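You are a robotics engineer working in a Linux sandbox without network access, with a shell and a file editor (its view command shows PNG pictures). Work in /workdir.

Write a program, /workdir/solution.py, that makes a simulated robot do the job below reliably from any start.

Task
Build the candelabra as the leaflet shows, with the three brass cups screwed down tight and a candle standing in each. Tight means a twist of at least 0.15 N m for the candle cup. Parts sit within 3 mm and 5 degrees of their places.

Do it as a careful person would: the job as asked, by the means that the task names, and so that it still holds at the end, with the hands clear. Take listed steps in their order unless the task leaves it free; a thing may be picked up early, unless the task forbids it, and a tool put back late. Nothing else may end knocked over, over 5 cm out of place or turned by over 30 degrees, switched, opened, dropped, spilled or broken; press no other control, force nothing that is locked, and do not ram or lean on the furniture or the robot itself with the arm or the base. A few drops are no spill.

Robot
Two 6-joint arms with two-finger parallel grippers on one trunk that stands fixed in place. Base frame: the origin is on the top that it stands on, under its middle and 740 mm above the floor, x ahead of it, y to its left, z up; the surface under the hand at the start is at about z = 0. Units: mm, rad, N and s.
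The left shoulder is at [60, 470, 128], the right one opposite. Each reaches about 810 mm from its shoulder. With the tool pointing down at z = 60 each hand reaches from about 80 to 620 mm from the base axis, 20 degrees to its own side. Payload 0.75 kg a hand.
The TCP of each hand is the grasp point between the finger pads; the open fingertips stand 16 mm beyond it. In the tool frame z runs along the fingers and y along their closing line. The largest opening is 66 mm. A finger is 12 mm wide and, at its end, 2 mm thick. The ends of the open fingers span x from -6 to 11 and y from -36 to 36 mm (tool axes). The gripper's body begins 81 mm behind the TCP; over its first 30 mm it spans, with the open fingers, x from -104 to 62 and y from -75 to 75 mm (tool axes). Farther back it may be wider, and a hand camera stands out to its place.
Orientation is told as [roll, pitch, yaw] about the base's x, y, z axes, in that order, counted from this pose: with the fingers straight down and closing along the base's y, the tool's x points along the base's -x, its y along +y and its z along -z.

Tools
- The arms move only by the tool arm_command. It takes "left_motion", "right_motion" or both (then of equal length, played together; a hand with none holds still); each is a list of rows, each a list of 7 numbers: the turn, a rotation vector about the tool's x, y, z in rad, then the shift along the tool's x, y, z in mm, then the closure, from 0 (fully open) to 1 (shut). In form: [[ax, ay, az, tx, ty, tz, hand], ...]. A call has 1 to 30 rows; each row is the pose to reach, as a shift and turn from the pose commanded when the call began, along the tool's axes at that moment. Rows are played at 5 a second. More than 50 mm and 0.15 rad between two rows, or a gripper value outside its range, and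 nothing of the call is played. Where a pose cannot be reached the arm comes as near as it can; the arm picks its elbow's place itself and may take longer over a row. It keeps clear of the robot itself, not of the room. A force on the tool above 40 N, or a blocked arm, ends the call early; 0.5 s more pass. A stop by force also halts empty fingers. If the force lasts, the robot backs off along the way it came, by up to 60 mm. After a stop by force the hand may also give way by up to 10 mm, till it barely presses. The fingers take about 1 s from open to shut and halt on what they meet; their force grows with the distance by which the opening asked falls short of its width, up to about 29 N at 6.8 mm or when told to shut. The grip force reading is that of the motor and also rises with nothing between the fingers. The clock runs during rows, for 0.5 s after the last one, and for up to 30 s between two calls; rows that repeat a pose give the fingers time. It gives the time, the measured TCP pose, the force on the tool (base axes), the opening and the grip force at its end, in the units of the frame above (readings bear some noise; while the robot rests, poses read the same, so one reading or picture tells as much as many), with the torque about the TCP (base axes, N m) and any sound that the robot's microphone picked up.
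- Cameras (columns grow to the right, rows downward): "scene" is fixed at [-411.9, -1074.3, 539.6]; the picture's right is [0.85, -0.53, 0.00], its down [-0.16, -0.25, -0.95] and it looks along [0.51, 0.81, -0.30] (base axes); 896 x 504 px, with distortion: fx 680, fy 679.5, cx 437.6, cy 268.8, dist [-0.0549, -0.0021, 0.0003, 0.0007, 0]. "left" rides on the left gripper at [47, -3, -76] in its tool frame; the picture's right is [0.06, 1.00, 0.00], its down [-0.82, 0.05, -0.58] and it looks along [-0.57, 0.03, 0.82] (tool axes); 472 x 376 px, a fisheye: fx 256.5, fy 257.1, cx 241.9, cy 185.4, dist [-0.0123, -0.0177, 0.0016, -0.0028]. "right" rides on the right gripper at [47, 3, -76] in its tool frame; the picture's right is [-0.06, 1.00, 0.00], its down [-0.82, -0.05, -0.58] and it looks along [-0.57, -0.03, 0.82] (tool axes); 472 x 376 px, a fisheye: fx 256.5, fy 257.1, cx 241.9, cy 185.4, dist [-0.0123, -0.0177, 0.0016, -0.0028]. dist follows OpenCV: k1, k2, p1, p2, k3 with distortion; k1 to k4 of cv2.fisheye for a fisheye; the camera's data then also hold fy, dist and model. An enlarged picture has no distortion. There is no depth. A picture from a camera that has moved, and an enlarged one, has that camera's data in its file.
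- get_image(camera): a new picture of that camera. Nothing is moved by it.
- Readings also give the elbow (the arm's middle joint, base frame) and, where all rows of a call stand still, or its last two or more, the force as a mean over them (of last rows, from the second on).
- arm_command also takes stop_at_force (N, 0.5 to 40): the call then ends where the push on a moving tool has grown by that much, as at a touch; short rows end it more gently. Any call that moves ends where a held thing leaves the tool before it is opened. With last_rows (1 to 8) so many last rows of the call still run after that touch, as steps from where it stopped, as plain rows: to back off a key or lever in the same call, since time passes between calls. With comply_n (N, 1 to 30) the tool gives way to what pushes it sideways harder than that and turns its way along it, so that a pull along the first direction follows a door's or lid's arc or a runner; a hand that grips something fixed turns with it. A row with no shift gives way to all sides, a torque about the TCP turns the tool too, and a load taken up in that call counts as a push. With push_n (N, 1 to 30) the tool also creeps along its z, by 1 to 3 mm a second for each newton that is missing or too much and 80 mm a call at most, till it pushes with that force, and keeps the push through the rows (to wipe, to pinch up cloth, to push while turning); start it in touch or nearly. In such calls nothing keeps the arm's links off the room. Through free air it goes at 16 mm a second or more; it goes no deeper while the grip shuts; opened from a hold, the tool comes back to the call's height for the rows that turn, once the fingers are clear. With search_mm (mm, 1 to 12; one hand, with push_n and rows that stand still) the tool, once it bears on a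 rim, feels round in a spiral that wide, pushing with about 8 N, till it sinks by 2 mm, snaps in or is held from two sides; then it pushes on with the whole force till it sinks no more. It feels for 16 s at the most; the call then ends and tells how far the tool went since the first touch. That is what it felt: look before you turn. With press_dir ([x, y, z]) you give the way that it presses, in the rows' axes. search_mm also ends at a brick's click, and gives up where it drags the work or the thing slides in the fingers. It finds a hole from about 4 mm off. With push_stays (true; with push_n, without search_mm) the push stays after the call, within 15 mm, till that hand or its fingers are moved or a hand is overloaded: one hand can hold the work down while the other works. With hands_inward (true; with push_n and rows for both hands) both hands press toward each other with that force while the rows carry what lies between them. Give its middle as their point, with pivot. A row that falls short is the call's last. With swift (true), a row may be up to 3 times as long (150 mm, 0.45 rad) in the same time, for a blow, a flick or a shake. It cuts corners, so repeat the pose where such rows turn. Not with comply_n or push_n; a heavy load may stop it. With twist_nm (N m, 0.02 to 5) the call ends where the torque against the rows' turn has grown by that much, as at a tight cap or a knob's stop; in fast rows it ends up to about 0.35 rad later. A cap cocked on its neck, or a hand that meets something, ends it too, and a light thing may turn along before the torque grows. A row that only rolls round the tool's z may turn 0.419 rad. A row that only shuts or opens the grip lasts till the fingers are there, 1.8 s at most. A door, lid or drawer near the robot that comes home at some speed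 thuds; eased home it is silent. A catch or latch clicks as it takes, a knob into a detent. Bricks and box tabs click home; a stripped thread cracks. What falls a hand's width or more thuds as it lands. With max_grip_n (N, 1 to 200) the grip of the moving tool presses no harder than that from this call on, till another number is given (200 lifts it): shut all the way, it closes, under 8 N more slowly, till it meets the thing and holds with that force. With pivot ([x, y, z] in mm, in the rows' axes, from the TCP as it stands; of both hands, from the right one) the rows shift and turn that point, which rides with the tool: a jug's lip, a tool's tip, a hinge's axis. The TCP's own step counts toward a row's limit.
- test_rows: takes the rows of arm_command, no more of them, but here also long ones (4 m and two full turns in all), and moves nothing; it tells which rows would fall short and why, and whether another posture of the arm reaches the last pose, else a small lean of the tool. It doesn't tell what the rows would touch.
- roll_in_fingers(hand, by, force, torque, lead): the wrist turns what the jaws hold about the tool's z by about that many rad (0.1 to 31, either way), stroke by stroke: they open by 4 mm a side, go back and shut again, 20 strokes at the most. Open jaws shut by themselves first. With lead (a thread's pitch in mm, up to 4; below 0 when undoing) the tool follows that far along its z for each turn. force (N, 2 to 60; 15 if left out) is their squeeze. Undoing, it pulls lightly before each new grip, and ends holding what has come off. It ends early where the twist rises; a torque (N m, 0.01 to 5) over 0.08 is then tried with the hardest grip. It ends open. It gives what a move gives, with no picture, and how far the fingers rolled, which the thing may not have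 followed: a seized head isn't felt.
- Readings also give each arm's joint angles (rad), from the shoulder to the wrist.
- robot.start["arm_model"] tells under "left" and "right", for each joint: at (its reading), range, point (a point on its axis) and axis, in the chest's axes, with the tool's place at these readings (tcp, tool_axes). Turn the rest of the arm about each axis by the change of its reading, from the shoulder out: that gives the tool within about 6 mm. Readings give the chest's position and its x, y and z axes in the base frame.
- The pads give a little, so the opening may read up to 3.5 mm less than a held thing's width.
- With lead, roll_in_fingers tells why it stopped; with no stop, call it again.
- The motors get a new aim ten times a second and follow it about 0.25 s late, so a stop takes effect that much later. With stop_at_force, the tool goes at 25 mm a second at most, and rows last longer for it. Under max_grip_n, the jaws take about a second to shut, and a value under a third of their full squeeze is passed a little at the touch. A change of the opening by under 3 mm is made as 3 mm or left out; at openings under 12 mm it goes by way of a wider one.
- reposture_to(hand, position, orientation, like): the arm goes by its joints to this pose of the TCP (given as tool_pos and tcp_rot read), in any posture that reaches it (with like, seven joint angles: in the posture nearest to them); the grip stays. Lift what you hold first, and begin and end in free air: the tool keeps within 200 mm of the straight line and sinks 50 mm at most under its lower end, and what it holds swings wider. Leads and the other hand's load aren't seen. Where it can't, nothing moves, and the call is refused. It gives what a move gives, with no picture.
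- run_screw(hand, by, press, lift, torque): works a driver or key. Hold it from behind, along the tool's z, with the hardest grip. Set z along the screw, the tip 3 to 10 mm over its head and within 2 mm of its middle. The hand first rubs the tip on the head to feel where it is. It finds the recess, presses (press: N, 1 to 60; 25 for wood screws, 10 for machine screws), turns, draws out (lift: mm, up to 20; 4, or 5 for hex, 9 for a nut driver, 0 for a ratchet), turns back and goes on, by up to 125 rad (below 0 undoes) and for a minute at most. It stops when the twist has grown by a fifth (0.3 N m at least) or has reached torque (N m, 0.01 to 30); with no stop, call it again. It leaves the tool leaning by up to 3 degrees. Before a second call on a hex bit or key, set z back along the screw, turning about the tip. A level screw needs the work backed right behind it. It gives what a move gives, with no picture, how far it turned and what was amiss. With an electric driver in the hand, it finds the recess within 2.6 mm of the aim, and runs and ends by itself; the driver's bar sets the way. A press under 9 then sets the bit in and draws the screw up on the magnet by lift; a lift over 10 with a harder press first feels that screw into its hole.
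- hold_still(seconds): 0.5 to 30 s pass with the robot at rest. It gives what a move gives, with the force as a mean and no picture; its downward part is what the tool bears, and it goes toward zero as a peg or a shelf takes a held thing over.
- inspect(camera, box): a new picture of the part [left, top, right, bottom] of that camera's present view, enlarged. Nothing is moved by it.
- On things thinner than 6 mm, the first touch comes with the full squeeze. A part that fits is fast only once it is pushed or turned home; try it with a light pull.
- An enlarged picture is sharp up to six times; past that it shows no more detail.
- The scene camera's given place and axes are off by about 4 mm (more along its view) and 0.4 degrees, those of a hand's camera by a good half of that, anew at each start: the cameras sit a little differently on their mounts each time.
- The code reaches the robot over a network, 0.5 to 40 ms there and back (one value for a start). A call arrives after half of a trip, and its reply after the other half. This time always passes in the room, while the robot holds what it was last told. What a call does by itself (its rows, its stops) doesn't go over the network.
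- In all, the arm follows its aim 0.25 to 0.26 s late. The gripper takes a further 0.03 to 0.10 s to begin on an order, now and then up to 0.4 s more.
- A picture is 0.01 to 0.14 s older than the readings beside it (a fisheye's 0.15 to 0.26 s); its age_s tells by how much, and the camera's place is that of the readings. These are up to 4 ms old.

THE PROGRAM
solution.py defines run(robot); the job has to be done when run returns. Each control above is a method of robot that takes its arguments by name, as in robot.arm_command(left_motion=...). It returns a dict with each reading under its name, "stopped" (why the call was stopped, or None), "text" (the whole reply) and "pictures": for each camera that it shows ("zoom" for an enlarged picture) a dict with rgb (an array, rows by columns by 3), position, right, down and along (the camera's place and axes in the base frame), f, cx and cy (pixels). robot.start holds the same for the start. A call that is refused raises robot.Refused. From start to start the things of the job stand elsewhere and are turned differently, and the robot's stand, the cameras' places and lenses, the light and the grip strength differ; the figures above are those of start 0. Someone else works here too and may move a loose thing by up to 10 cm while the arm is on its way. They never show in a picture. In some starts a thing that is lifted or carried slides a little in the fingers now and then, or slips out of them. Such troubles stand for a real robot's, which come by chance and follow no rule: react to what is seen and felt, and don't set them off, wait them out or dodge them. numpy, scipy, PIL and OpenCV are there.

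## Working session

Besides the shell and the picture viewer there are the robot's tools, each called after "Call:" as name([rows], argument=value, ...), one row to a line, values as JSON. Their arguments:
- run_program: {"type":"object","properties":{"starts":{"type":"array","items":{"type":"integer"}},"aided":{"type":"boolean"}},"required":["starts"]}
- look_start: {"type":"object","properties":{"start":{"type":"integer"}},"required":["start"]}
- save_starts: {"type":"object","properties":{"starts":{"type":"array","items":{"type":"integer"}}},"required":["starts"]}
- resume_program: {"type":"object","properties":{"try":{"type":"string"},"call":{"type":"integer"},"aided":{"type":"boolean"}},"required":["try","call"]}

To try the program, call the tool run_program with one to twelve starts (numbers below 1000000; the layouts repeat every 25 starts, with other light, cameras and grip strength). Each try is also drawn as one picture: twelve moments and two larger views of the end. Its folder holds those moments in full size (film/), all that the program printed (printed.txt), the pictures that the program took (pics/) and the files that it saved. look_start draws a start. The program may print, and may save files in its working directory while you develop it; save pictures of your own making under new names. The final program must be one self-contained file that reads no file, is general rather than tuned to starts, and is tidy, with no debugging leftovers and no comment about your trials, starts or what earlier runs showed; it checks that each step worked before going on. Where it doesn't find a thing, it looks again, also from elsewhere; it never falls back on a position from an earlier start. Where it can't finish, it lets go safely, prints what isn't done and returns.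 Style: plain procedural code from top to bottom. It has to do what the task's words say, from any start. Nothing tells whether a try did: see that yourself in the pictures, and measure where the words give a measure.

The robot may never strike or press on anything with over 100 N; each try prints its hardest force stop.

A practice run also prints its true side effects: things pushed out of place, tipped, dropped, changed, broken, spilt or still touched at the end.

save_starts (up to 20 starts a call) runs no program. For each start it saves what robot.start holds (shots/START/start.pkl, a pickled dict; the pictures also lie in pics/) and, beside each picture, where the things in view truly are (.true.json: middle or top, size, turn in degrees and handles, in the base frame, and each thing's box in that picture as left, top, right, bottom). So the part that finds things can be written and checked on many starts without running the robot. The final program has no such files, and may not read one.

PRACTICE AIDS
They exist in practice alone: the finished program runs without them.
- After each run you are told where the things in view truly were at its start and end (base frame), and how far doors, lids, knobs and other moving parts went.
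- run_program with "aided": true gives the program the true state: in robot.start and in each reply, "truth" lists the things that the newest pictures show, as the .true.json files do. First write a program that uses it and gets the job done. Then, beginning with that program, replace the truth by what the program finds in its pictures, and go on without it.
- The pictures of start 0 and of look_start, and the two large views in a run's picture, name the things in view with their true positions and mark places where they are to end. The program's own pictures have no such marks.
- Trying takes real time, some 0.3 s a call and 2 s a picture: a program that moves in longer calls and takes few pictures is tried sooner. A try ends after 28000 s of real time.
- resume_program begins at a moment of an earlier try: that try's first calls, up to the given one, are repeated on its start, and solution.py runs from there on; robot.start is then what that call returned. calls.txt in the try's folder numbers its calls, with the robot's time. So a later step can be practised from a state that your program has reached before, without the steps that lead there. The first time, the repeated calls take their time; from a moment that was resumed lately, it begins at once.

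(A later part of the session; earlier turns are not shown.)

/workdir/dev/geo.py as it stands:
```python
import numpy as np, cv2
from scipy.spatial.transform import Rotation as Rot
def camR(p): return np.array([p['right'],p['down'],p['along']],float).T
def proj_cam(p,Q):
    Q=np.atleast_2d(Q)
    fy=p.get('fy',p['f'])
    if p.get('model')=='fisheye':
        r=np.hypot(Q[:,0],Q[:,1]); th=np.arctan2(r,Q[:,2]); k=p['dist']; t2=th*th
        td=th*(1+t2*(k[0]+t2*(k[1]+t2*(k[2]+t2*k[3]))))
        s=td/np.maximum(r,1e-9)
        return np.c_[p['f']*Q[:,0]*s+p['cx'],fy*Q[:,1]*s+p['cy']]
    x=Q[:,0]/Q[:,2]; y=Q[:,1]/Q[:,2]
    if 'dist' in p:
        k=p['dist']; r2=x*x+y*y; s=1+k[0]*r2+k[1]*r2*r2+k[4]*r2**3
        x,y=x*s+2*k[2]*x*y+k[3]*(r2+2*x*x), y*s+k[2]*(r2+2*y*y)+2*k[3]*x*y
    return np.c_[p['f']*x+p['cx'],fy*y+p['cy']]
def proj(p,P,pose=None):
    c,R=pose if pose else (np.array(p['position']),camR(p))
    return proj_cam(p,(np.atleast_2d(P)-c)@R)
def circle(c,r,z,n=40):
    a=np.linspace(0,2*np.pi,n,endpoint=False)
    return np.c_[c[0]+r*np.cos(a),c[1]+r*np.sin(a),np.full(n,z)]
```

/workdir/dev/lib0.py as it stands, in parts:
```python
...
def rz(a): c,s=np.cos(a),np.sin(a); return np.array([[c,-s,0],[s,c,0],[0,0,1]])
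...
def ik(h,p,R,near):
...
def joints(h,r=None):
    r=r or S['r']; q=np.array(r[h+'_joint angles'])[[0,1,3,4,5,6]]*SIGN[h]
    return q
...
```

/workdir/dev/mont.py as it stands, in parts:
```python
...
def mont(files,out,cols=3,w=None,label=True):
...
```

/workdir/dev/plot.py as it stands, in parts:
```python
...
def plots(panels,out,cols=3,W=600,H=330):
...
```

View /workdir/dev/a.png

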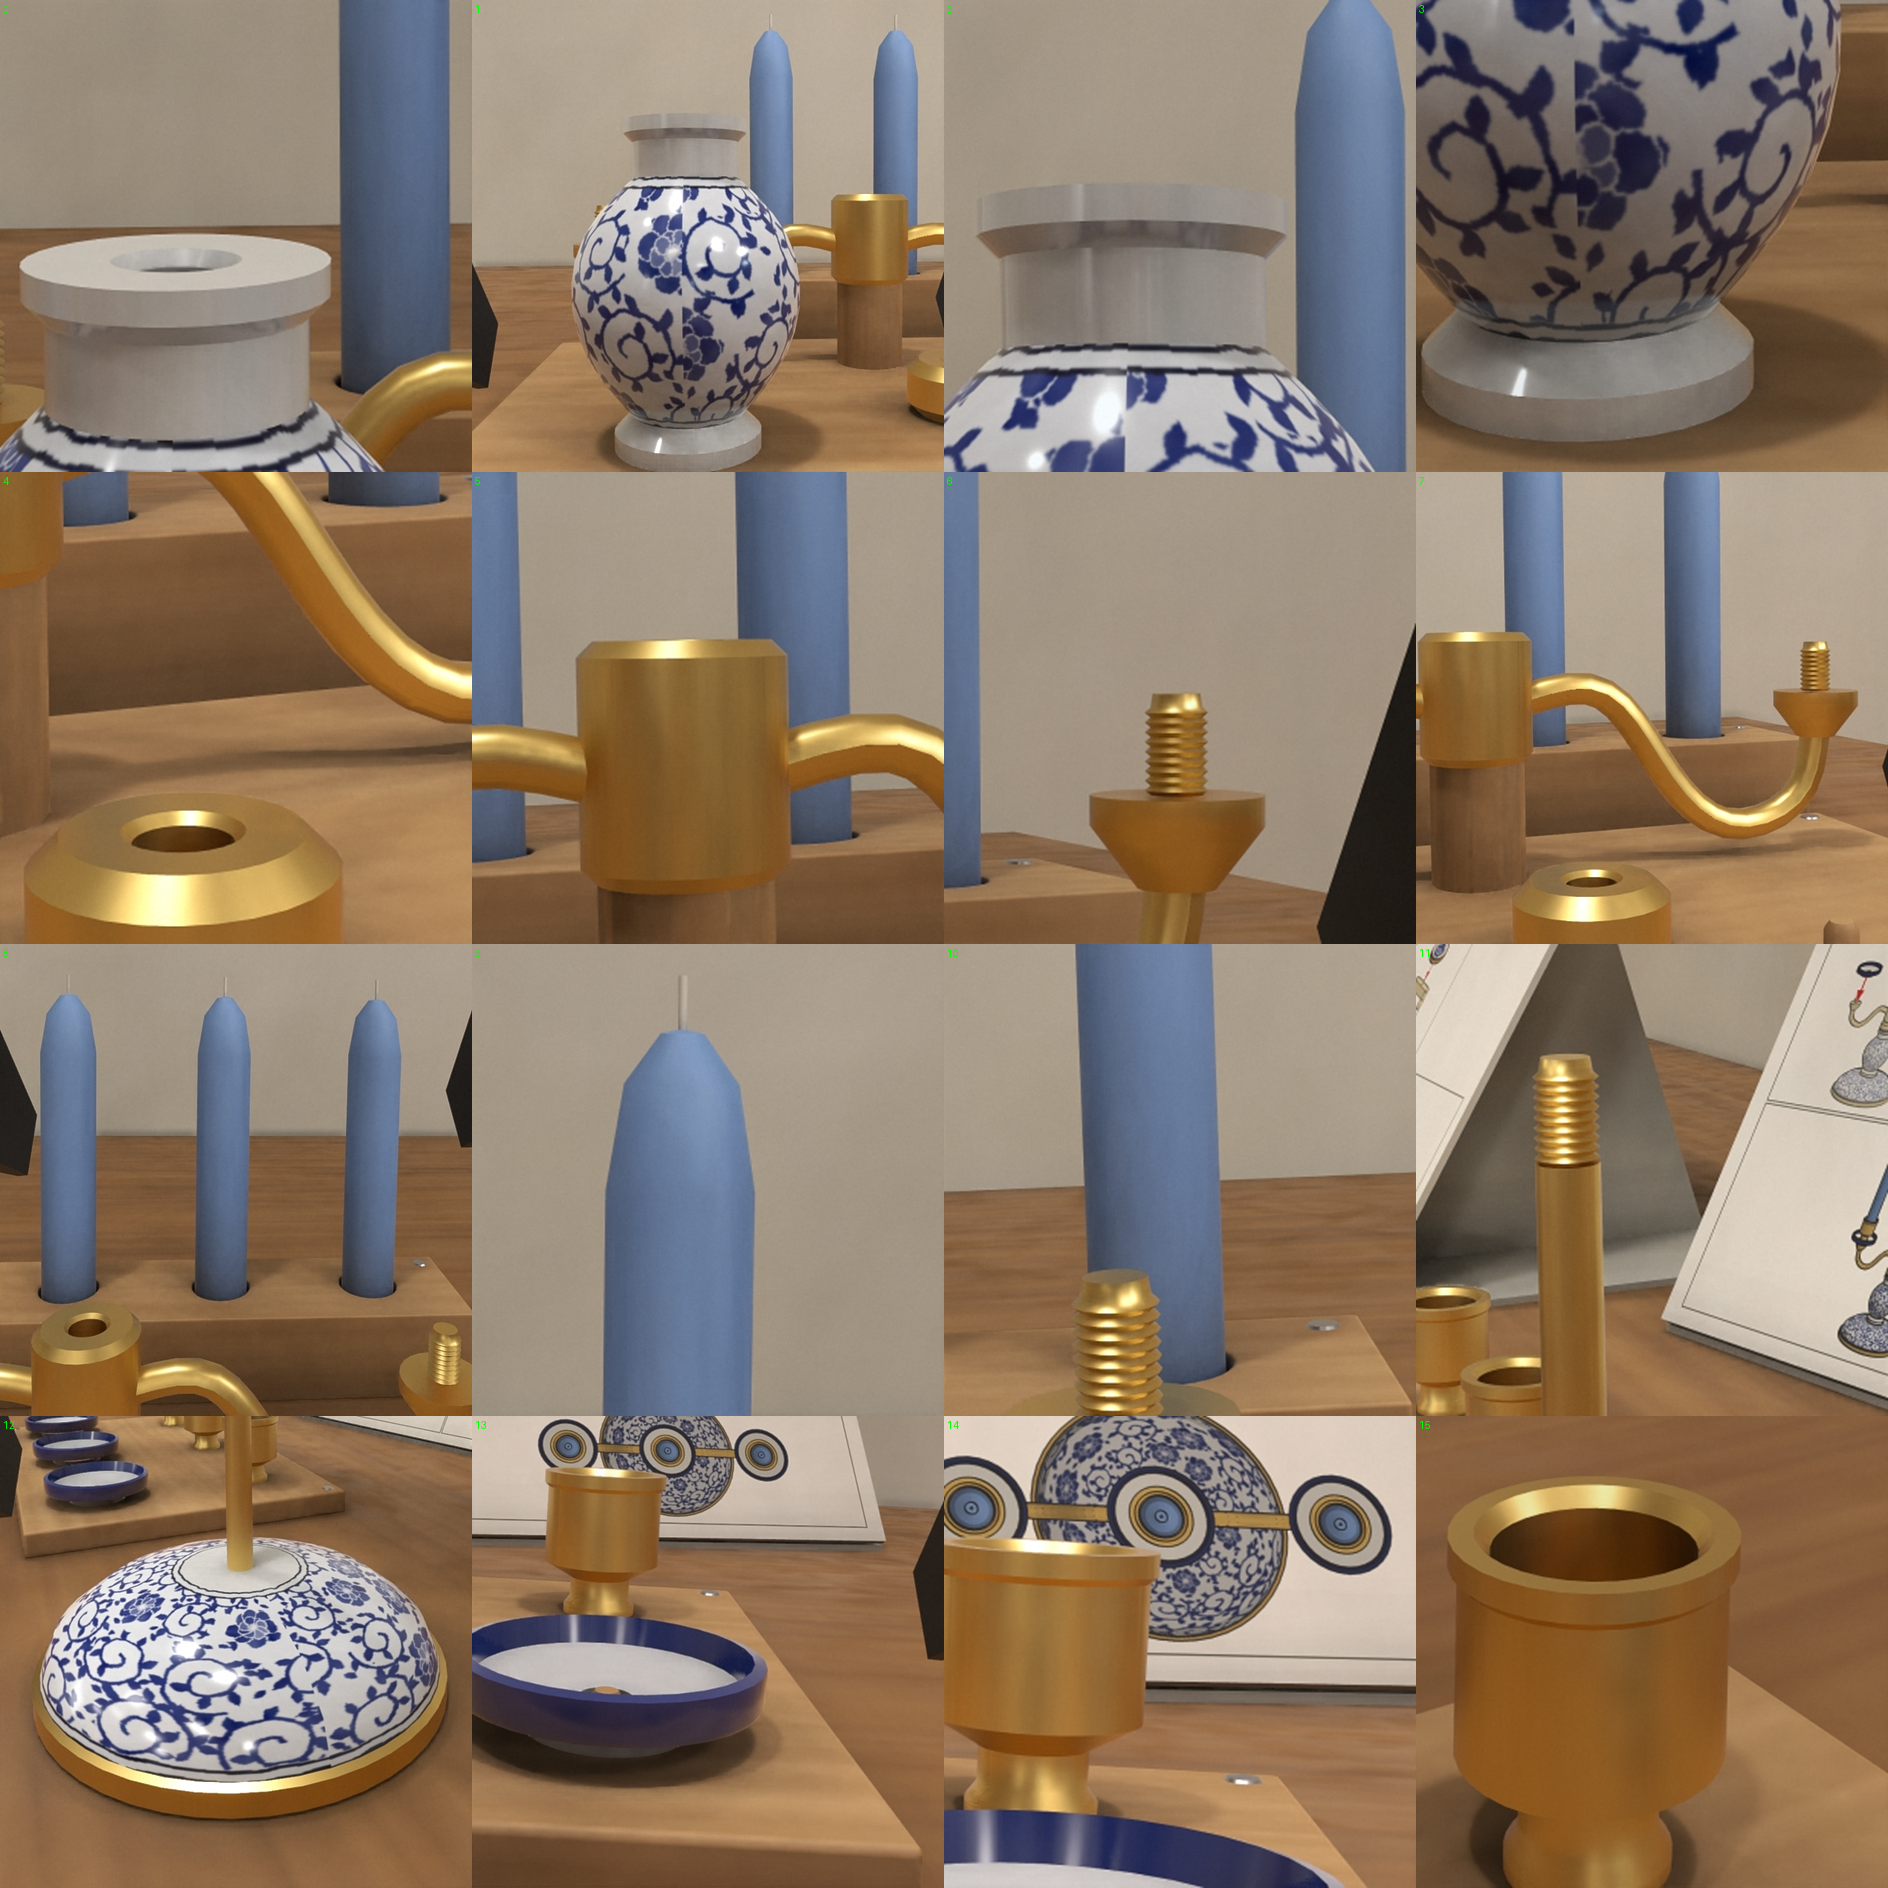

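```bash
cd /workdir; cat > dev/vis0.py <<'E'
import numpy as np, cv2
from scipy.spatial.transform import Rotation as Rot
def rv(R): return Rot.from_matrix(R).as_rotvec()
def rm(w): return Rot.from_rotvec(w).as_matrix()
# profile rows: r, z, crease flag, silhouette flag of the segment that follows
PROF=dict(
 foot=[(0,0,0,0),(62,0,0,1),(62,6,1,1),(60,6,0,1),(59.5,10,0,1),(56,17,0,1),(49,24,0,1),(40,29.5,0,1),(30,33,0,1),(17,35,0,0),(4,35,0,0),(0,35,0,0)],
 rod=[(0,35,0,0),(4,35,1,1),(4,153,1,1),(3.7,153.1,0,1),(3.7,163.5,0,1),(3.3,164,0,1),(3.0,166,1,0),(0,166,0,0)],
 stem=[(4.6,1.5,0,0),(6,0,0,0),(15,0,1,1),(15,4,1,1),(12.5,8,0,1),(17,14,0,1),(21.5,22,0,1),(24.3,30,0,1),(25,37,0,1),(24,44,0,1),(21.5,51,0,1),(17.5,57.5,0,1),(13.5,62,0,1),(12,62.5,0,1),(12,70,0,1),(14,72,1,1),(14,75,1,0),(6,75,1,0),(4.6,73.5,1,0)],
 collar=[(4.6,1.2,0,0),(5.8,0,0,0),(11,0,1,1),(14,3,1,1),(14,11,1,1),(11,14,1,0),(5.8,14,1,0),(4.6,12.8,1,0)],
 hub=[(4.6,1.2,0,0),(5.8,0,0,0),(11,0,1,1),(13,2,1,1),(13,28,1,1),(11,30,1,0),(5.8,30,1,0),(4.6,28.8,1,0)],
 stud=[(0,-12,0,0),(5,-12,0,1),(11,-4,1,1),(11,0,1,0),(3.7,0,0,1),(3.7,10.5,0,1),(3.3,11,0,1),(3.0,13,1,0),(0,13,0,0)],
 pan=[(4.6,0,0,0),(13,0,1,1),(14,2,0,1),(24,5,0,1),(26,7,1,1),(26,13,1,0),(24,13,1,0),(22.5,8,1,0),(13,5,0,0),(4.6,4,1,0)],
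 cup=[(3.4,9,0,0),(3.4,0,0,0),(8,0,1,1),(9,2,0,1),(7,5,0,1),(7,9,0,1),(14,13,1,1),(14,32,0,1),(15,33,1,1),(15,36,1,0),(13,36,1,0),(11,34,1,0),(11,15,0,0),(0,15,0,0),(0,9,0,0)],
 candle=[(0,0,0,0),(9.5,0,1,1),(10.5,1.5,0,1),(10.5,118,0,1),(8,132,0,1),(3,140,1,0),(0,140,0,0)],
)
def make(prof):
    p=np.array(prof,float); z0=p[:,1].min()-1; s=8
    m=np.zeros((int((p[:,1].max()+2-z0)*s),int((p[:,0].max()+2)*s)),np.uint8)
    cv2.fillPoly(m,[np.int32(np.round(np.c_[p[:,0],p[:,1]-z0]*s*16))],1,shift=4)
    m=cv2.erode(m,np.ones((5,5),np.uint8),borderType=cv2.BORDER_REPLICATE)
    return dict(p=p,mask=m>0,z0=z0)
SHAPE={k:make(v) for k,v in PROF.items()}
def hidden(shape,P,C):
    "P,C in the shape's frame"
    p=shape['p']; mid=np.array([0,0,(p[:,1].max()+p[:,1].min())/2]); rad=np.hypot(p[:,0].max(),np.ptp(p[:,1])/2)
    D=C-P; L=np.linalg.norm(D,axis=1); D=D/L[:,None]
    t0=((mid-P)*D).sum(1); h2=rad**2-(((mid-P)**2).sum(1)-t0**2)
    out=np.zeros(len(P),bool); k=np.where(h2>0)[0]
    if len(k)==0: return out
    a=np.maximum(t0[k]-np.sqrt(h2[k]),0.3); b=np.minimum(t0[k]+np.sqrt(h2[k]),L[k]); b=np.maximum(a,b)
    t=a[:,None]+(b-a)[:,None]*np.linspace(0,1,int(min(100,3*rad)))
    X=P[k,None]+D[k,None]*t[...,None]; m=shape['mask']
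    ri=np.minimum((np.hypot(X[...,0],X[...,1])*8+.5).astype(int),m.shape[1]-1); zi=np.clip(((X[...,2]-shape['z0'])*8+.5).astype(int),0,m.shape[0]-1)
    out[k]=m[zi,ri].any(1); return out
def outline(shape,C,step):
    "edge points, tangents, (vertex, fraction, angle); C = camera in the shape's frame"
    p=shape['p']; n=len(p); d=np.roll(p[:,:2],-1,0)-p[:,:2]; ln=np.hypot(*d.T); nr,nz=d[:,1]/np.maximum(ln,1e-9),-d[:,0]/np.maximum(ln,1e-9)
    rho,phi=np.hypot(C[0],C[1]),np.arctan2(C[1],C[0]); I=[]
    face=lambda i,a: nr[i]*(rho*np.cos(a-phi)-p[i,0])+nz[i]*(C[2]-p[i,1])>0
    for i in range(n):
        r=p[i,0]
        if r>0:
            k=int(max(12,2*np.pi*r/step)); a=phi+(np.arange(k)+.5)*2*np.pi/k
            f0,f1=face(i-1,a),face(i,a); convex=d[i-1,0]*d[i,1]-d[i-1,1]*d[i,0]>0
            ok=((f0!=f1)&convex&bool(p[i,2] or p[i,3] or p[i-1,3]))|(f0&f1&bool(p[i,2]))
            I+=[np.c_[np.full(ok.sum(),i),np.zeros(ok.sum()),a[ok],np.zeros(ok.sum())]]
        if p[i,3] and abs(nr[i])>1e-3 and ln[i]>step*.4:
            c=(r-nz[i]*(C[2]-p[i,1])/nr[i])/max(rho,1e-6)
            if abs(c)<1:
                k=int(max(1,round(ln[i]/step))); f=(np.arange(k)+.5)/k
                for s in(1,-1): I+=[np.c_[np.full(k,i),f,np.full(k,phi+s*np.arccos(c)),np.ones(k)]]
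    I=np.vstack(I); i=I[:,0].astype(int); rz=p[i,:2]+d[i]*I[:,1:2]; c,s=np.cos(I[:,2]),np.sin(I[:,2])
    P=np.c_[rz[:,0]*c,rz[:,0]*s,rz[:,1]]
    T=np.where(I[:,3:4]>0,np.c_[d[i,0]*c,d[i,0]*s,d[i,1]]/np.maximum(ln[i,None],1e-9),np.c_[-s,c,0*c])
    ok=~hidden(shape,P,C)
    return P[ok],T[ok],I[ok]
def pix(pic,Q): return Q[...,:2]/Q[...,2:]*pic['f']+[pic['cx'],pic['cy']]
def prep(pic):
    if 'img' not in pic: pic['img']=cv2.GaussianBlur(pic['rgb'].astype(np.float32),(0,0),0.8)
    return pic['img']
def find_edges(pic,uv,nrm,reach):
    img=prep(pic); w=int(np.ceil(reach))+2; s=np.arange(-w,w+1,dtype=np.float32); tg=np.c_[-nrm[:,1],nrm[:,0]]
    def strip(o):
        X=(uv+o*tg)[:,None]+nrm[:,None]*s[None,:,None]; return cv2.remap(img,X.astype(np.float32),None,cv2.INTER_LINEAR,borderMode=cv2.BORDER_REPLICATE)
    A,B,C=strip(-1.5),strip(0),strip(1.5); V=(A+B+C)/3
    g=np.linalg.norm(V[:,2:]-V[:,:-2],axis=2)/2; cross=np.linalg.norm(C-A,axis=2)[:,1:-1]/3
    m=g[:,1:-1]; peak=(m>=g[:,:-2])&(m>g[:,2:]); off=s[2:-2]+0.5*(g[:,:-2]-g[:,2:])/np.minimum(g[:,:-2]-2*m+g[:,2:],-1e-6)*peak
    q=np.clip((m-1.0)/5,0,1)*np.clip(1.3-2*cross[:,1:-1]/np.maximum(m,1e-3),0,1)*peak
    sc=q*(1+0.15*np.log1p(m))*np.exp(-0.5*(off/(reach*0.6))**2); k=sc.argmax(1); r=np.arange(len(uv))
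    return off[r,k],q[r,k]
def samples(pic,objs,k,npts=None,step=None):
    "objs: list of (name,t,R) in the camera frame; visible outline of the k-th"
    name,t,R=objs[k]; sh=SHAPE[name]; C=-R.T@t
    if step is None: step=max(0.5,5*np.linalg.norm(t+R[:,2]*sh['p'][:,1].mean())/pic['f'])
    P,T,I=outline(sh,C,step); Q=P@R.T+t; ok=Q[:,2]>15
    Q[~ok]=[0,0,1]; uv=pix(pic,Q); H,W=pic['rgb'].shape[:2]
    ok&=(uv>4).all(1)&(uv[:,0]<W-5)&(uv[:,1]<H-5)
    P,T,I,Q,uv=P[ok],T[ok],I[ok],Q[ok],uv[ok]; ok=np.ones(len(P),bool)
    for j,(n2,t2,R2) in enumerate(objs):
        if j!=k and len(P): ok&=~hidden(SHAPE[n2],(Q-t2)@R2,-R2.T@t2)
    d=pix(pic,Q+0.01*T@R.T)-uv; d/=np.maximum(np.linalg.norm(d,axis=1,keepdims=True),1e-9)
    return P[ok],I[ok],uv[ok],np.c_[-d[:,1],d[:,0]][ok]
def draw(pic,objs,scale=1):
    im=cv2.resize(pic['rgb'],None,fx=scale,fy=scale,interpolation=cv2.INTER_CUBIC)
    for k in range(len(objs)):
        P,I,uv,n=samples(pic,objs,k)
        if not len(P): continue
        o,q=find_edges(pic,uv,n,3)
        for u,a,b in zip(uv,o,q): cv2.circle(im,tuple(np.int32(((u+.5)*scale-.5)*16)),16,(0,255,0) if abs(a)<1.2 and b>.2 else (255,0,0),-1,cv2.LINE_AA,4)
    return im
def response(pic,spread):
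    key=('resp',spread)
    if key not in pic:
        img=prep(pic); gx=cv2.Sobel(img,-1,1,0)/8; gy=cv2.Sobel(img,-1,0,1)/8
        a,b,c=(gx*gx).sum(2),(gy*gy).sum(2),(gx*gy).sum(2); g=np.sqrt(a+b); ang=0.5*np.arctan2(2*c,a-b)
        s=np.clip((g-1.5)/5,0,1); out=[]
        for k in range(12):
            r=(s*np.cos(ang-k*np.pi/12)**16).astype(np.float32)
            r=cv2.GaussianBlur(r,(0,0),spread); out.append(np.pad(r,1))
        out=np.array(out); pic[key]=out-out.mean(0)*0.8
    return pic[key]
def shift_scores(pic,Q,nrm,shifts,spread):
    R=response(pic,spread); b=np.round(np.arctan2(nrm[:,1],nrm[:,0])/(np.pi/12)).astype(int)%12
    uv=pix(pic,Q[None]+shifts[:,None]); x=np.clip(uv[...,0]+1.5,0,R.shape[2]-1).astype(int); y=np.clip(uv[...,1]+1.5,0,R.shape[1]-1).astype(int)
    return R[b[None],y,x].mean(1)
def skew(v): return np.array([[0,-v[2],v[1]],[v[2],0,-v[0]],[-v[1],v[0],0]])
def rigid_fit(pic,objs,sig_t=5,sig_r=0.04,coarse=12,reaches=(8,6,4,3,2,2),fit=None):
    "moves all objs rigidly in the camera frame; returns objs, quality"
    fit=range(len(objs)) if fit is None else fit
    def gather(objs):
        S=[samples(pic,objs,k) for k in fit]
        return np.vstack([s[0]@objs[k][2].T+objs[k][1] for s,k in zip(S,fit)]),np.vstack([s[2] for s in S]),np.vstack([s[3] for s in S])
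    Q,uv,n=gather(objs)
    if len(Q)<10: return objs,0
    if coarse:
        for rng,ns in((coarse,20),(coarse/8,6)):
            Q,uv,n=gather(objs); m=Q.mean(0); e=m/np.linalg.norm(m); a=np.cross(e,[0,1,0]); a/=np.linalg.norm(a); b=np.cross(e,a)
            g=np.linspace(-rng,rng,2*ns+1); dz=np.linspace(-1,1,7)*max(rng*.8,2)
            sh=(g[:,None,None,None]*a+g[None,:,None,None]*b+dz[None,None,:,None]*e).reshape(-1,3)
            sub=np.linspace(0,len(Q)-1,min(len(Q),250)).astype(int)
            sc=shift_scores(pic,Q[sub],n[sub],sh,round(max(1,0.7*rng/ns*pic['f']/m[2]),1)); objs=[(nm,t+sh[sc.argmax()],R) for nm,t,R in objs]
    acc=np.zeros(6)
    for reach in reaches:
        Q,uv,n=gather(objs); m=Q.mean(0); o,q=find_edges(pic,uv,n,reach)
        Jq=pic['f']/Q[:,2:]*np.c_[n,-(n*Q[:,:2]).sum(1)/Q[:,2]]; J=np.c_[Jq,np.cross(Q-m,Jq)]
        x=np.zeros(6); Pr=np.diag([sig_t**-2.]*3+[sig_r**-2.]*3)
        for it in range(4):
            w=q/(1+((o-J@x)/(reach*.25))**2)**2/(reach*.25)**2*0.2
            x=np.linalg.solve(J.T@(J*w[:,None])+Pr,J.T@(w*o)-Pr@acc)
        acc+=x; D=rm(x[3:]); objs=[(nm,D@(t-m)+m+x[:3],D@R) for nm,t,R in objs]
    return objs,np.mean((np.abs(o-J@x)<1)*(q>.2))
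E
cat > /tmp/o.py <<'E'
import sys; sys.path.insert(0,'/workdir/dev')
from lib0 import *; from mont import mont; from vis0 import *
L=pickle.load(open('runs/008_start3/log.pkl','rb'))
W={'stem':[('stem',[245,-250,12])],'collar':[('collar',[264,-322,12])],'hub':[('hub',[320,-310,40])],'stud':[('stud',[320,-401,57])],'branch':[('hub',[320,-310,40]),('stud',[320,-401,57])],
'candle':[('candle',[415,-345,8])],'tip':[('rod',[268,102,0])],'foot':[('foot',[268,102,0]),('rod',[268,102,0])],'pan':[('pan',[248,265,12])],'cup':[('cup',[332,265,12])]}
ims=[]
for i in (0,1,3,4,5,6,7,8,9,10,11,13,14,15,16,17):
    e=L['pics'][i]; pic=e['pic']; c,R=pic['position'],camR(pic)
    objs=[(n,R.T@(np.array(p)-c),R.T) for n,p in W[e['tag']]]
    t=time.time(); o2,q=rigid_fit(pic,objs); print(i,e['tag'],round(q,2),R@(o2[0][1]-objs[0][1]),np.degrees(rv(R@o2[0][2])),round(time.time()-t,2))
    ims.append(np.ascontiguousarray(draw(pic,o2)[::-1,::-1]))
mont(ims,'dev/a.png',4)
E
python3 /tmp/o.py
```

```text
0 stem 0.27 [ -3.41   6.84 -10.48] [ 0.74 -1.45 -0.01] 0.89
1 stem 0.86 [-7.86  8.81 -9.71] [2.39 0.42 0.01] 0.79
3 stem 0.43 [-10.52   6.09  -9.54] [-0.17  1.34 -0.  ] 0.73
4 stem 0.3 [11.47  7.41 -7.43] [ 0.64 -1.   -0.01] 0.92
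5 stem 0.44 [-11.24   5.79  -4.87] [-0.05  0.57 -0.02] 0.73
6 collar 0.25 [-7.31  8.15 -6.83] [ 1.72 -0.46 -0.  ] 0.7
7 hub 0.83 [ -6.18   6.2  -11.15] [ 2.23  0.17 -0.  ] 0.82
8 stud 0.18 [  7.77 -10.57  -8.35] [-1.89  0.93  0.  ] 0.65
9 branch 0.62 [-6.04  6.4  -7.84] [ 1.79 -0.56  0.7 ] 0.69
10 candle 0.26 [13.27  4.46  2.23] [ 0.31  0.09 -0.  ] 0.58
11 candle 0.8 [ 3.23 11.7   3.15] [3.44 0.02 0.  ] 0.69
13 tip 0.45 [-6.   16.01 -5.02] [-0.44  0.11 -0.  ] 0.62
14 foot 0.69 [-3.58  7.94  8.19] [1.2  0.79 0.02] 0.74
15 pan 0.45 [ 2.8  14.32 -9.18] [ 0.42 -0.13 -0.01] 0.75
16 cup 0.32 [-0.17 14.49 -6.05] [0.35 0.37 0.01] 0.79
17 cup 0.53 [-3.91 11.25 -2.07] [-0.84  1.6  -0.  ] 0.76
```

View /workdir/dev/a.png

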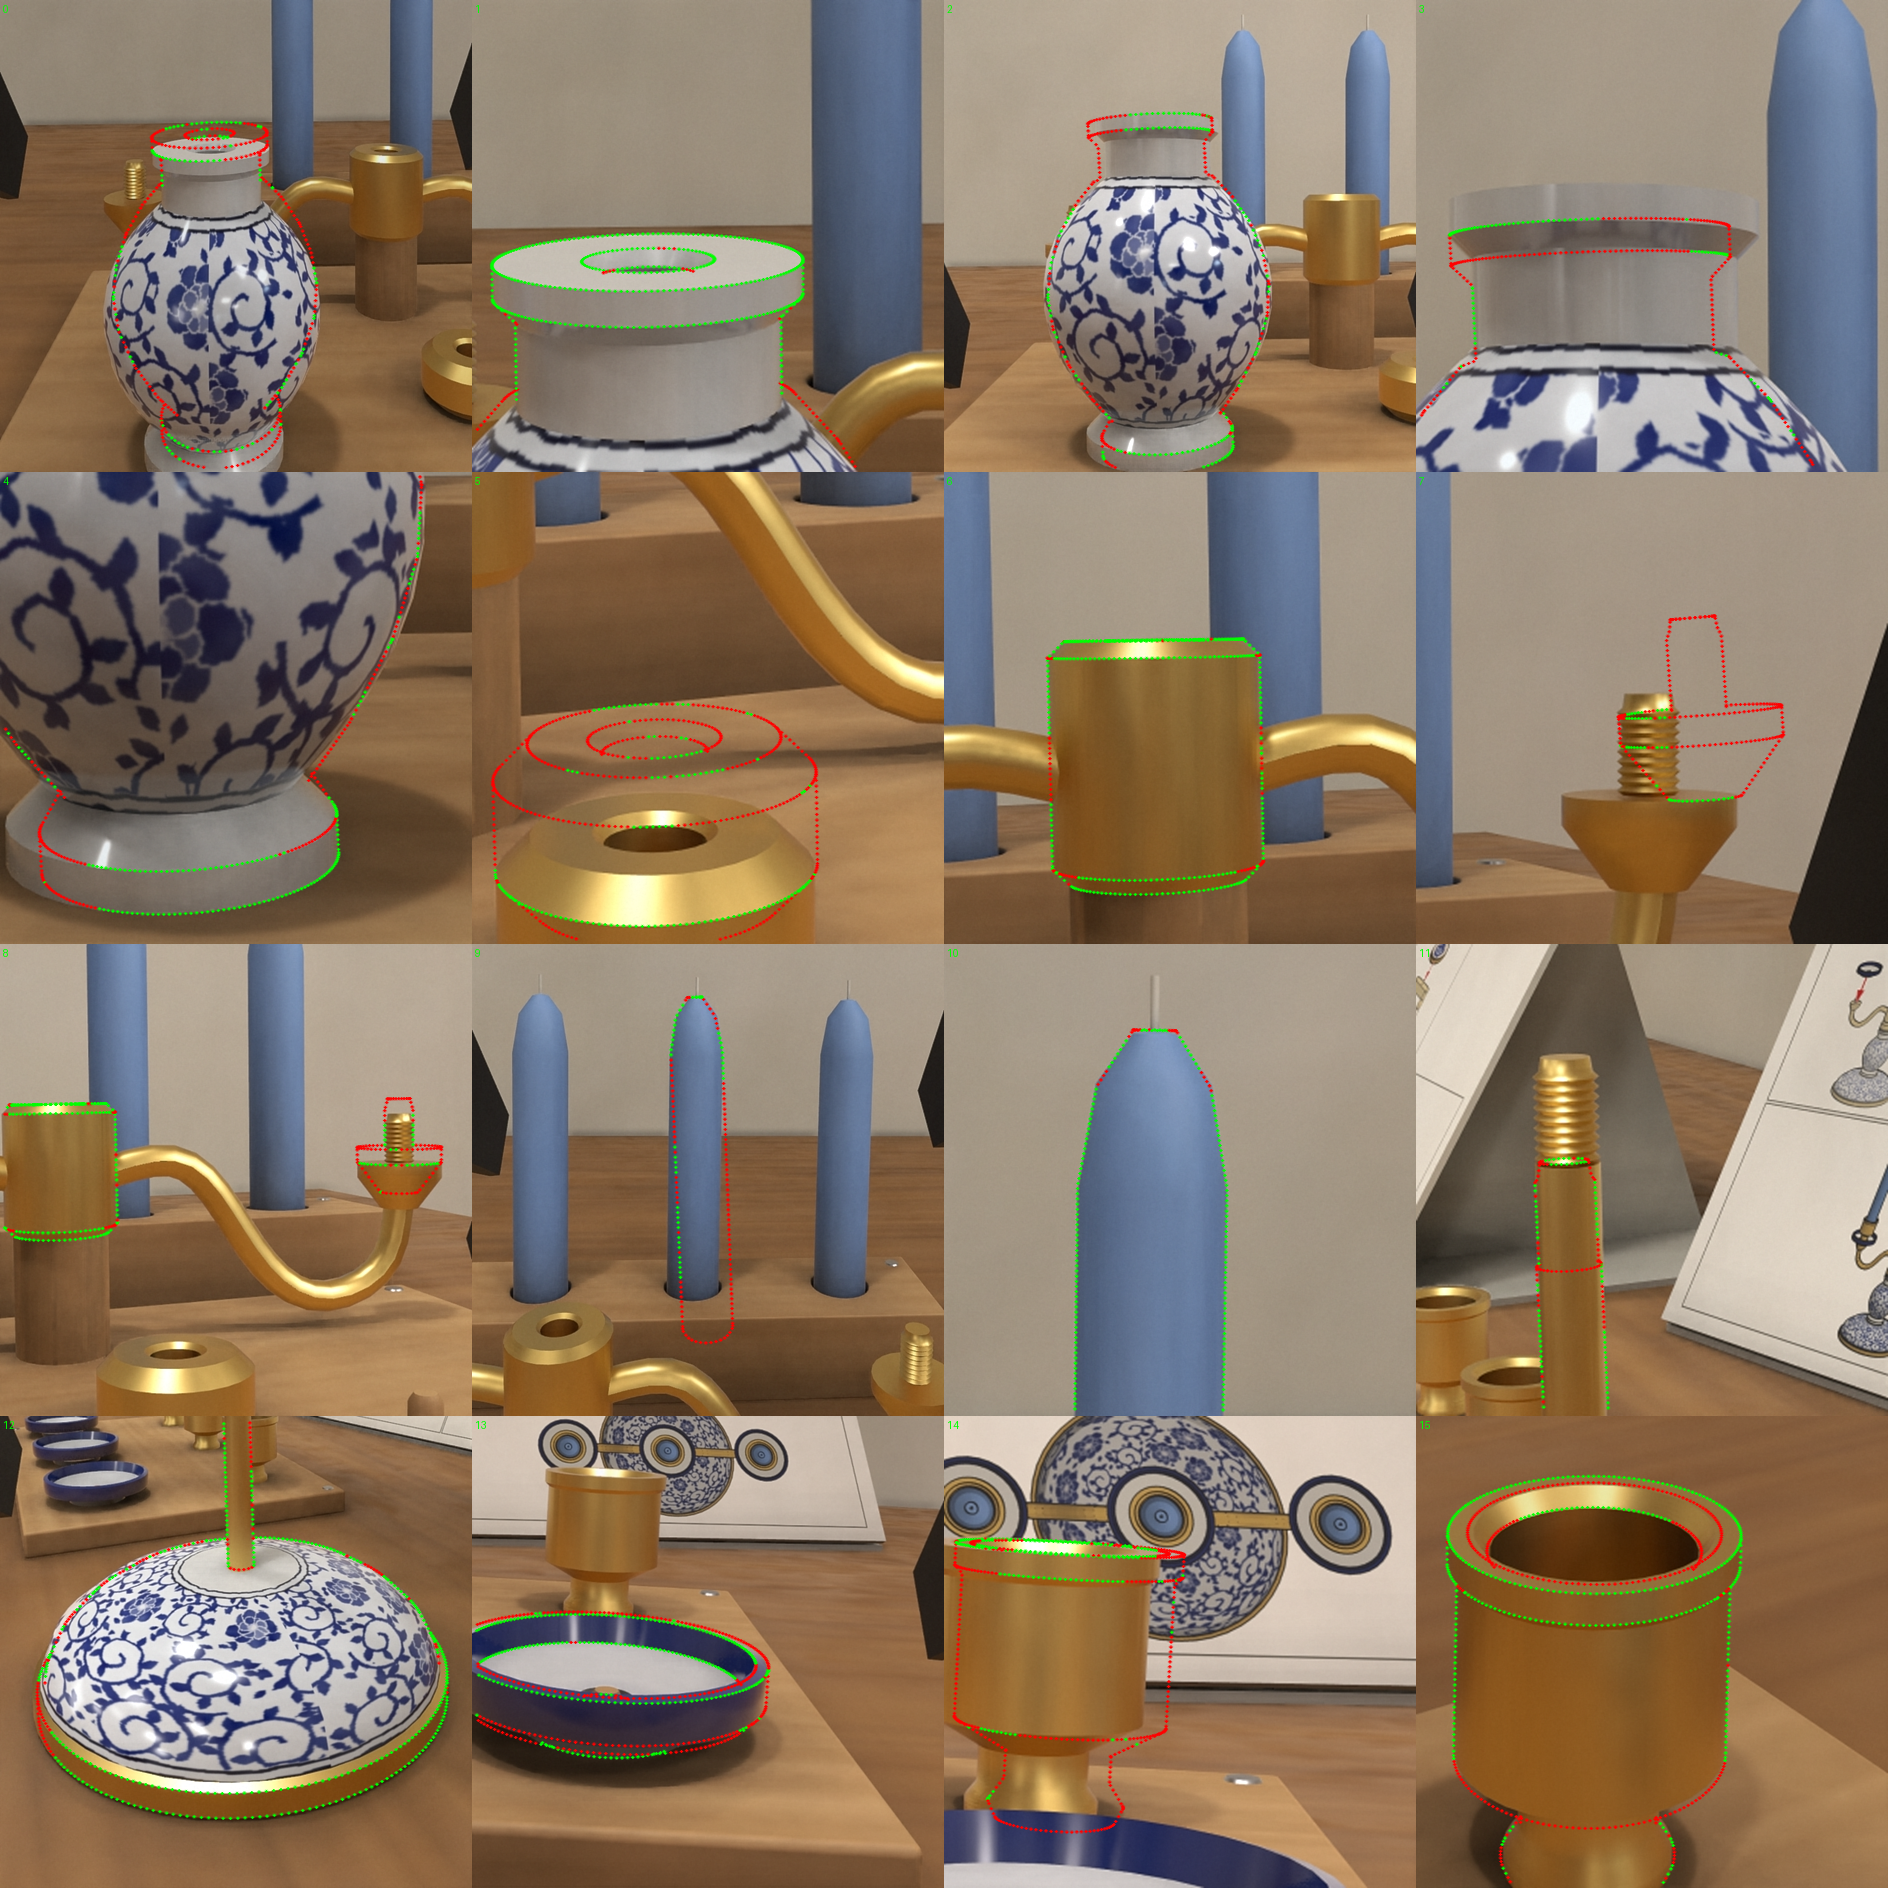

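```bash
cd /workdir; cat > dev/an1.py <<'E'
import sys; sys.path.insert(0,'/workdir/dev')
from lib0 import *; from mont import mont; from vis0 import *
import vis0
out={}
for s in (3,12,15):
    L=pickle.load(open(f'runs/007_start{s}/log.pkl','rb')); ims=[]; res=[]
    W=[('pan',[248,y,12]) for y in(265,350,435)]+[('cup',[332,y,12]) for y in(265,350,435)]
    for e in L['pics']:
        if e['tag']!='cal': continue
        pic=e['pic']; c,R=pic['position'],camR(pic)
        objs=[(n,R.T@(np.array(p)-c),R.T) for n,p in W]
        o2,q=rigid_fit(pic,objs,coarse=30,sig_t=20,sig_r=.1,reaches=(14,10,8,6,4,3,2,2))
        if q<.6: o2,q=rigid_fit(pic,o2,coarse=8,sig_t=20,sig_r=.1,reaches=(14,10,8,6,4,3,2,2))
        Rt=o2[0][2].T; ct=np.array(W[0][1])-Rt@o2[0][1]
        print(s,round(q,2),joints('left',e['read']),ct-c,np.degrees(rv(Rt@R.T)))
        res.append((e,ct,Rt,q,o2)); ims.append(draw(pic,o2))
        for k in list(pic):
            if k=='img' or isinstance(k,tuple): del pic[k]
    out[s]=res
    if s==3: mont(ims[:8],'dev/a.png',4)
pickle.dump(out,open('dev/an1.pkl','wb'))
E
python3 dev/an1.py
```

```text
3 0.82 [-0.82 -0.5   1.94  0.22  1.62 -0.39] [-0.38  0.01 -0.29] [ 0.75 -2.16 -1.29]
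3 0.83 [-0.43 -0.41  1.98  0.03  1.49  0.17] [-0.24 -0.06 -0.84] [ 1.65 -1.94 -1.48]
3 0.85 [-0.46 -0.14  1.66  0.01  1.77 -0.48] [-0.06  0.64 -2.54] [ 1.21 -1.32 -1.39]
3 0.86 [-0.56 -0.06  1.82  0.03  1.55 -0.53] [-0.97  1.   -2.03] [ 0.92 -1.51 -1.81]
3 0.83 [-0.5  -0.39  2.08 -0.01  1.36 -0.31] [-0.71  0.75 -1.71] [ 1.39 -2.   -1.69]
3 0.82 [-0.38 -0.1   1.87 -0.12  1.53  0.06] [ 0.66  0.52 -3.41] [ 1.44 -1.52 -1.78]
3 0.84 [-0.66 -0.3   1.83  0.15  1.68 -0.55] [-2.29  0.79 -1.35] [ 0.92 -2.08 -1.72]
3 0.76 [-0.19 -0.2   1.72 -0.18  1.74  1.04] [ 1.93 -2.03 -0.94] [ 1.85 -1.34 -1.24]
3 0.72 [-0.38 -0.13  1.64 -0.1   1.83  0.95] [ 4.04 -2.83 -2.08] [ 1.35 -1.08 -1.25]
3 0.74 [-0.58 -0.49  2.12  0.07  1.36  0.69] [ 2.14 -1.06  1.37] [ 1.1  -2.13 -1.61]
3 0.84 [-0.69 -0.19  1.65  0.16  1.8   0.1 ] [ 0.31  0.1  -0.77] [ 0.82 -1.84 -1.37]
12 0.81 [-0.81 -0.5   1.94  0.22  1.63 -0.38] [-1.75  1.36  2.94] [0.24 1.56 1.19]
12 0.82 [-0.43 -0.42  1.97  0.03  1.5   0.17] [-1.77  0.01  3.73] [0.03 1.43 1.05]
12 0.82 [-0.46 -0.14  1.66  0.02  1.78 -0.47] [4.46 1.27 3.86] [-0.23  2.36  0.98]
12 0.85 [-0.56 -0.06  1.81  0.03  1.55 -0.53] [2.82 1.05 5.09] [0.03 2.09 1.29]
12 0.8 [-0.5  -0.39  2.07 -0.01  1.37 -0.31] [-0.32  0.26  3.62] [-0.14  1.67  1.17]
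12 0.77 [-0.38 -0.11  1.87 -0.12  1.54  0.06] [1.15 0.2  4.52] [-0.08  1.77  1.01]
12 0.78 [-0.67 -0.31  1.83  0.15  1.68 -0.55] [-2.11  0.91  3.14] [-0.09  1.27  1.16]
12 0.74 [-0.18 -0.2   1.71 -0.17  1.75  1.05] [0.59 0.65 3.93] [-0.23  1.61  0.8 ]
12 0.71 [-0.38 -0.12  1.63 -0.1   1.83  0.96] [4.17 1.18 3.  ] [0.03 2.25 0.75]
12 0.75 [-0.57 -0.48  2.11  0.07  1.36  0.7 ] [-1.77  2.52  2.09] [-0.2   1.53  1.19]
12 0.83 [-0.68 -0.19  1.64  0.16  1.8   0.12] [-0.38  0.94  3.44] [0.32 1.61 1.11]
15 0.82 [-0.83 -0.5   1.94  0.22  1.63 -0.39] [1.71 0.06 1.  ] [ 2.39 -3.6   0.51]
15 0.81 [-0.43 -0.42  1.98  0.03  1.49  0.16] [-0.3   1.01  2.43] [ 4.2  -2.67 -0.31]
15 0.85 [-0.47 -0.14  1.67  0.02  1.77 -0.48] [ 1.3  -0.45 -1.91] [ 4.08 -1.95 -0.48]
15 0.86 [-0.56 -0.06  1.81  0.03  1.55 -0.54] [-0.73  0.54  0.3 ] [ 3.68 -2.4  -1.16]
15 0.83 [-0.5  -0.39  2.08 -0.02  1.36 -0.31] [ 1.07  0.87 -0.3 ] [ 3.93 -2.23 -0.82]
15 0.81 [-0.38 -0.1   1.87 -0.12  1.54  0.06] [ 1.42  0.61 -1.59] [ 4.29 -1.55 -1.29]
15 0.86 [-0.67 -0.3   1.83  0.15  1.68 -0.55] [-0.17 -0.3  -0.67] [ 2.97 -3.04 -0.32]
15 0.79 [-0.19 -0.2   1.72 -0.17  1.75  1.04] [ 3.67 -1.05  1.13] [ 4.75 -1.14 -0.18]
15 0.75 [-0.38 -0.13  1.64 -0.1   1.83  0.95] [ 5.19 -1.74  1.01] [ 4.11 -1.3  -0.25]
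15 0.75 [-0.58 -0.49  2.12  0.07  1.36  0.69] [3.76 0.06 4.21] [ 3.03 -2.7  -0.73]
15 0.88 [-0.69 -0.18  1.64  0.16  1.8   0.1 ] [ 2.08 -0.02  1.36] [ 3.   -3.14 -0.29]
```

View /workdir/dev/a.png

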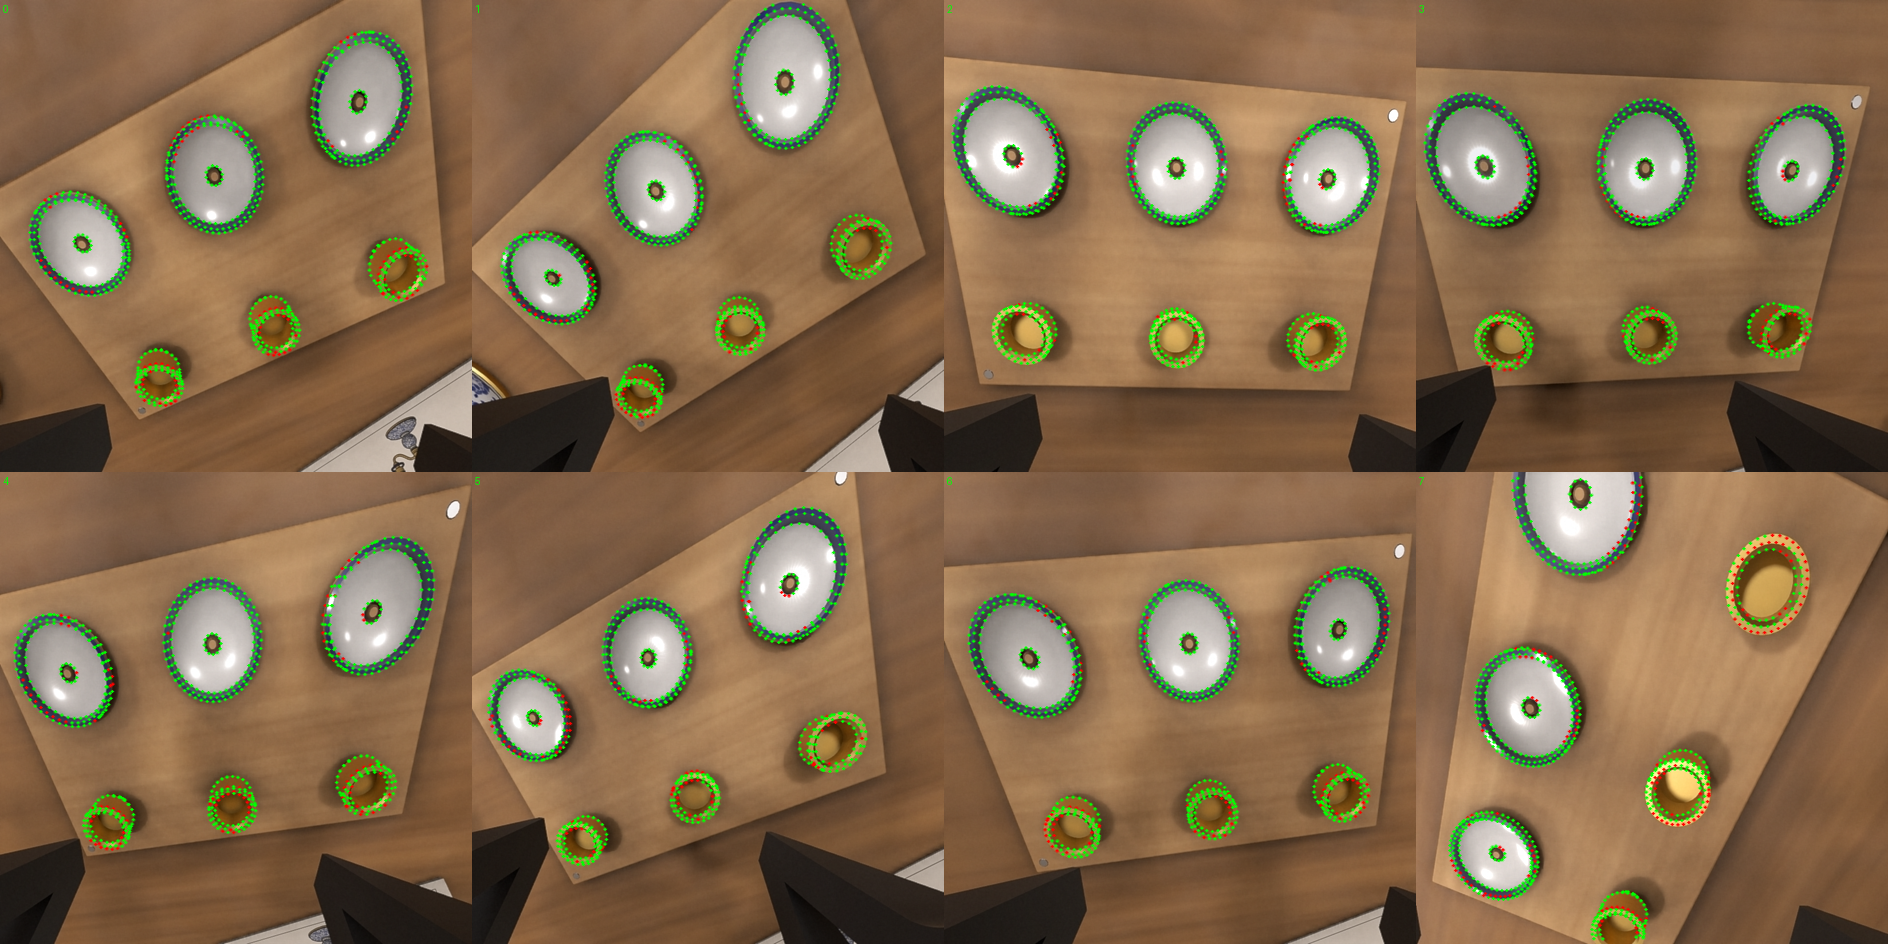

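```bash
cd /workdir; cat > /tmp/o.py <<'E'
import sys; sys.path.insert(0,'/workdir/dev')
from lib0 import *; from mont import mont; from vis0 import *; from plot import plots
pan=[]
for s in (3,15):
    L=pickle.load(open(f'runs/007_start{s}/log.pkl','rb'))
    for j in(0,3,5):
        E=[e for e in L['pics'] if e['tag']==('hyst',j)]; off=None; D=[];Q=[]
        for e in E:
            pic=e['pic']; c,R=pic['position'],camR(pic); p=np.array([248,350,12.])
            if off is None:
                o2,q=rigid_fit(pic,[('pan',R.T@(p-c),R.T)],coarse=25); off=c+R@o2[0][1]-p; Ro=R@o2[0][2]
            o2,q=rigid_fit(pic,[('pan',R.T@(p+off-c),R.T@Ro)],coarse=4,sig_r=0.002)
            w=c+R@(o2[0][1]+o2[0][2][:,2]*10); D.append(w); Q.append(ik('left',c-R@L['mount']['left'][1].T@L['mount']['left'][0],R@L['mount']['left'][1].T,joints('left',e['read']))[j])
            pic.clear()
        D=np.array(D); D-=D.mean(0); Q=np.array(Q); Q=1e3*(Q-Q[0])
        pan.append((f'start {s} joint {j}: apparent place of a fixed pan x,y,z',[(Q,D[:,k]) for k in range(3)]))
plots(pan,'dev/a.png')
E
python3 /tmp/o.py
```

```text
(no output)
```

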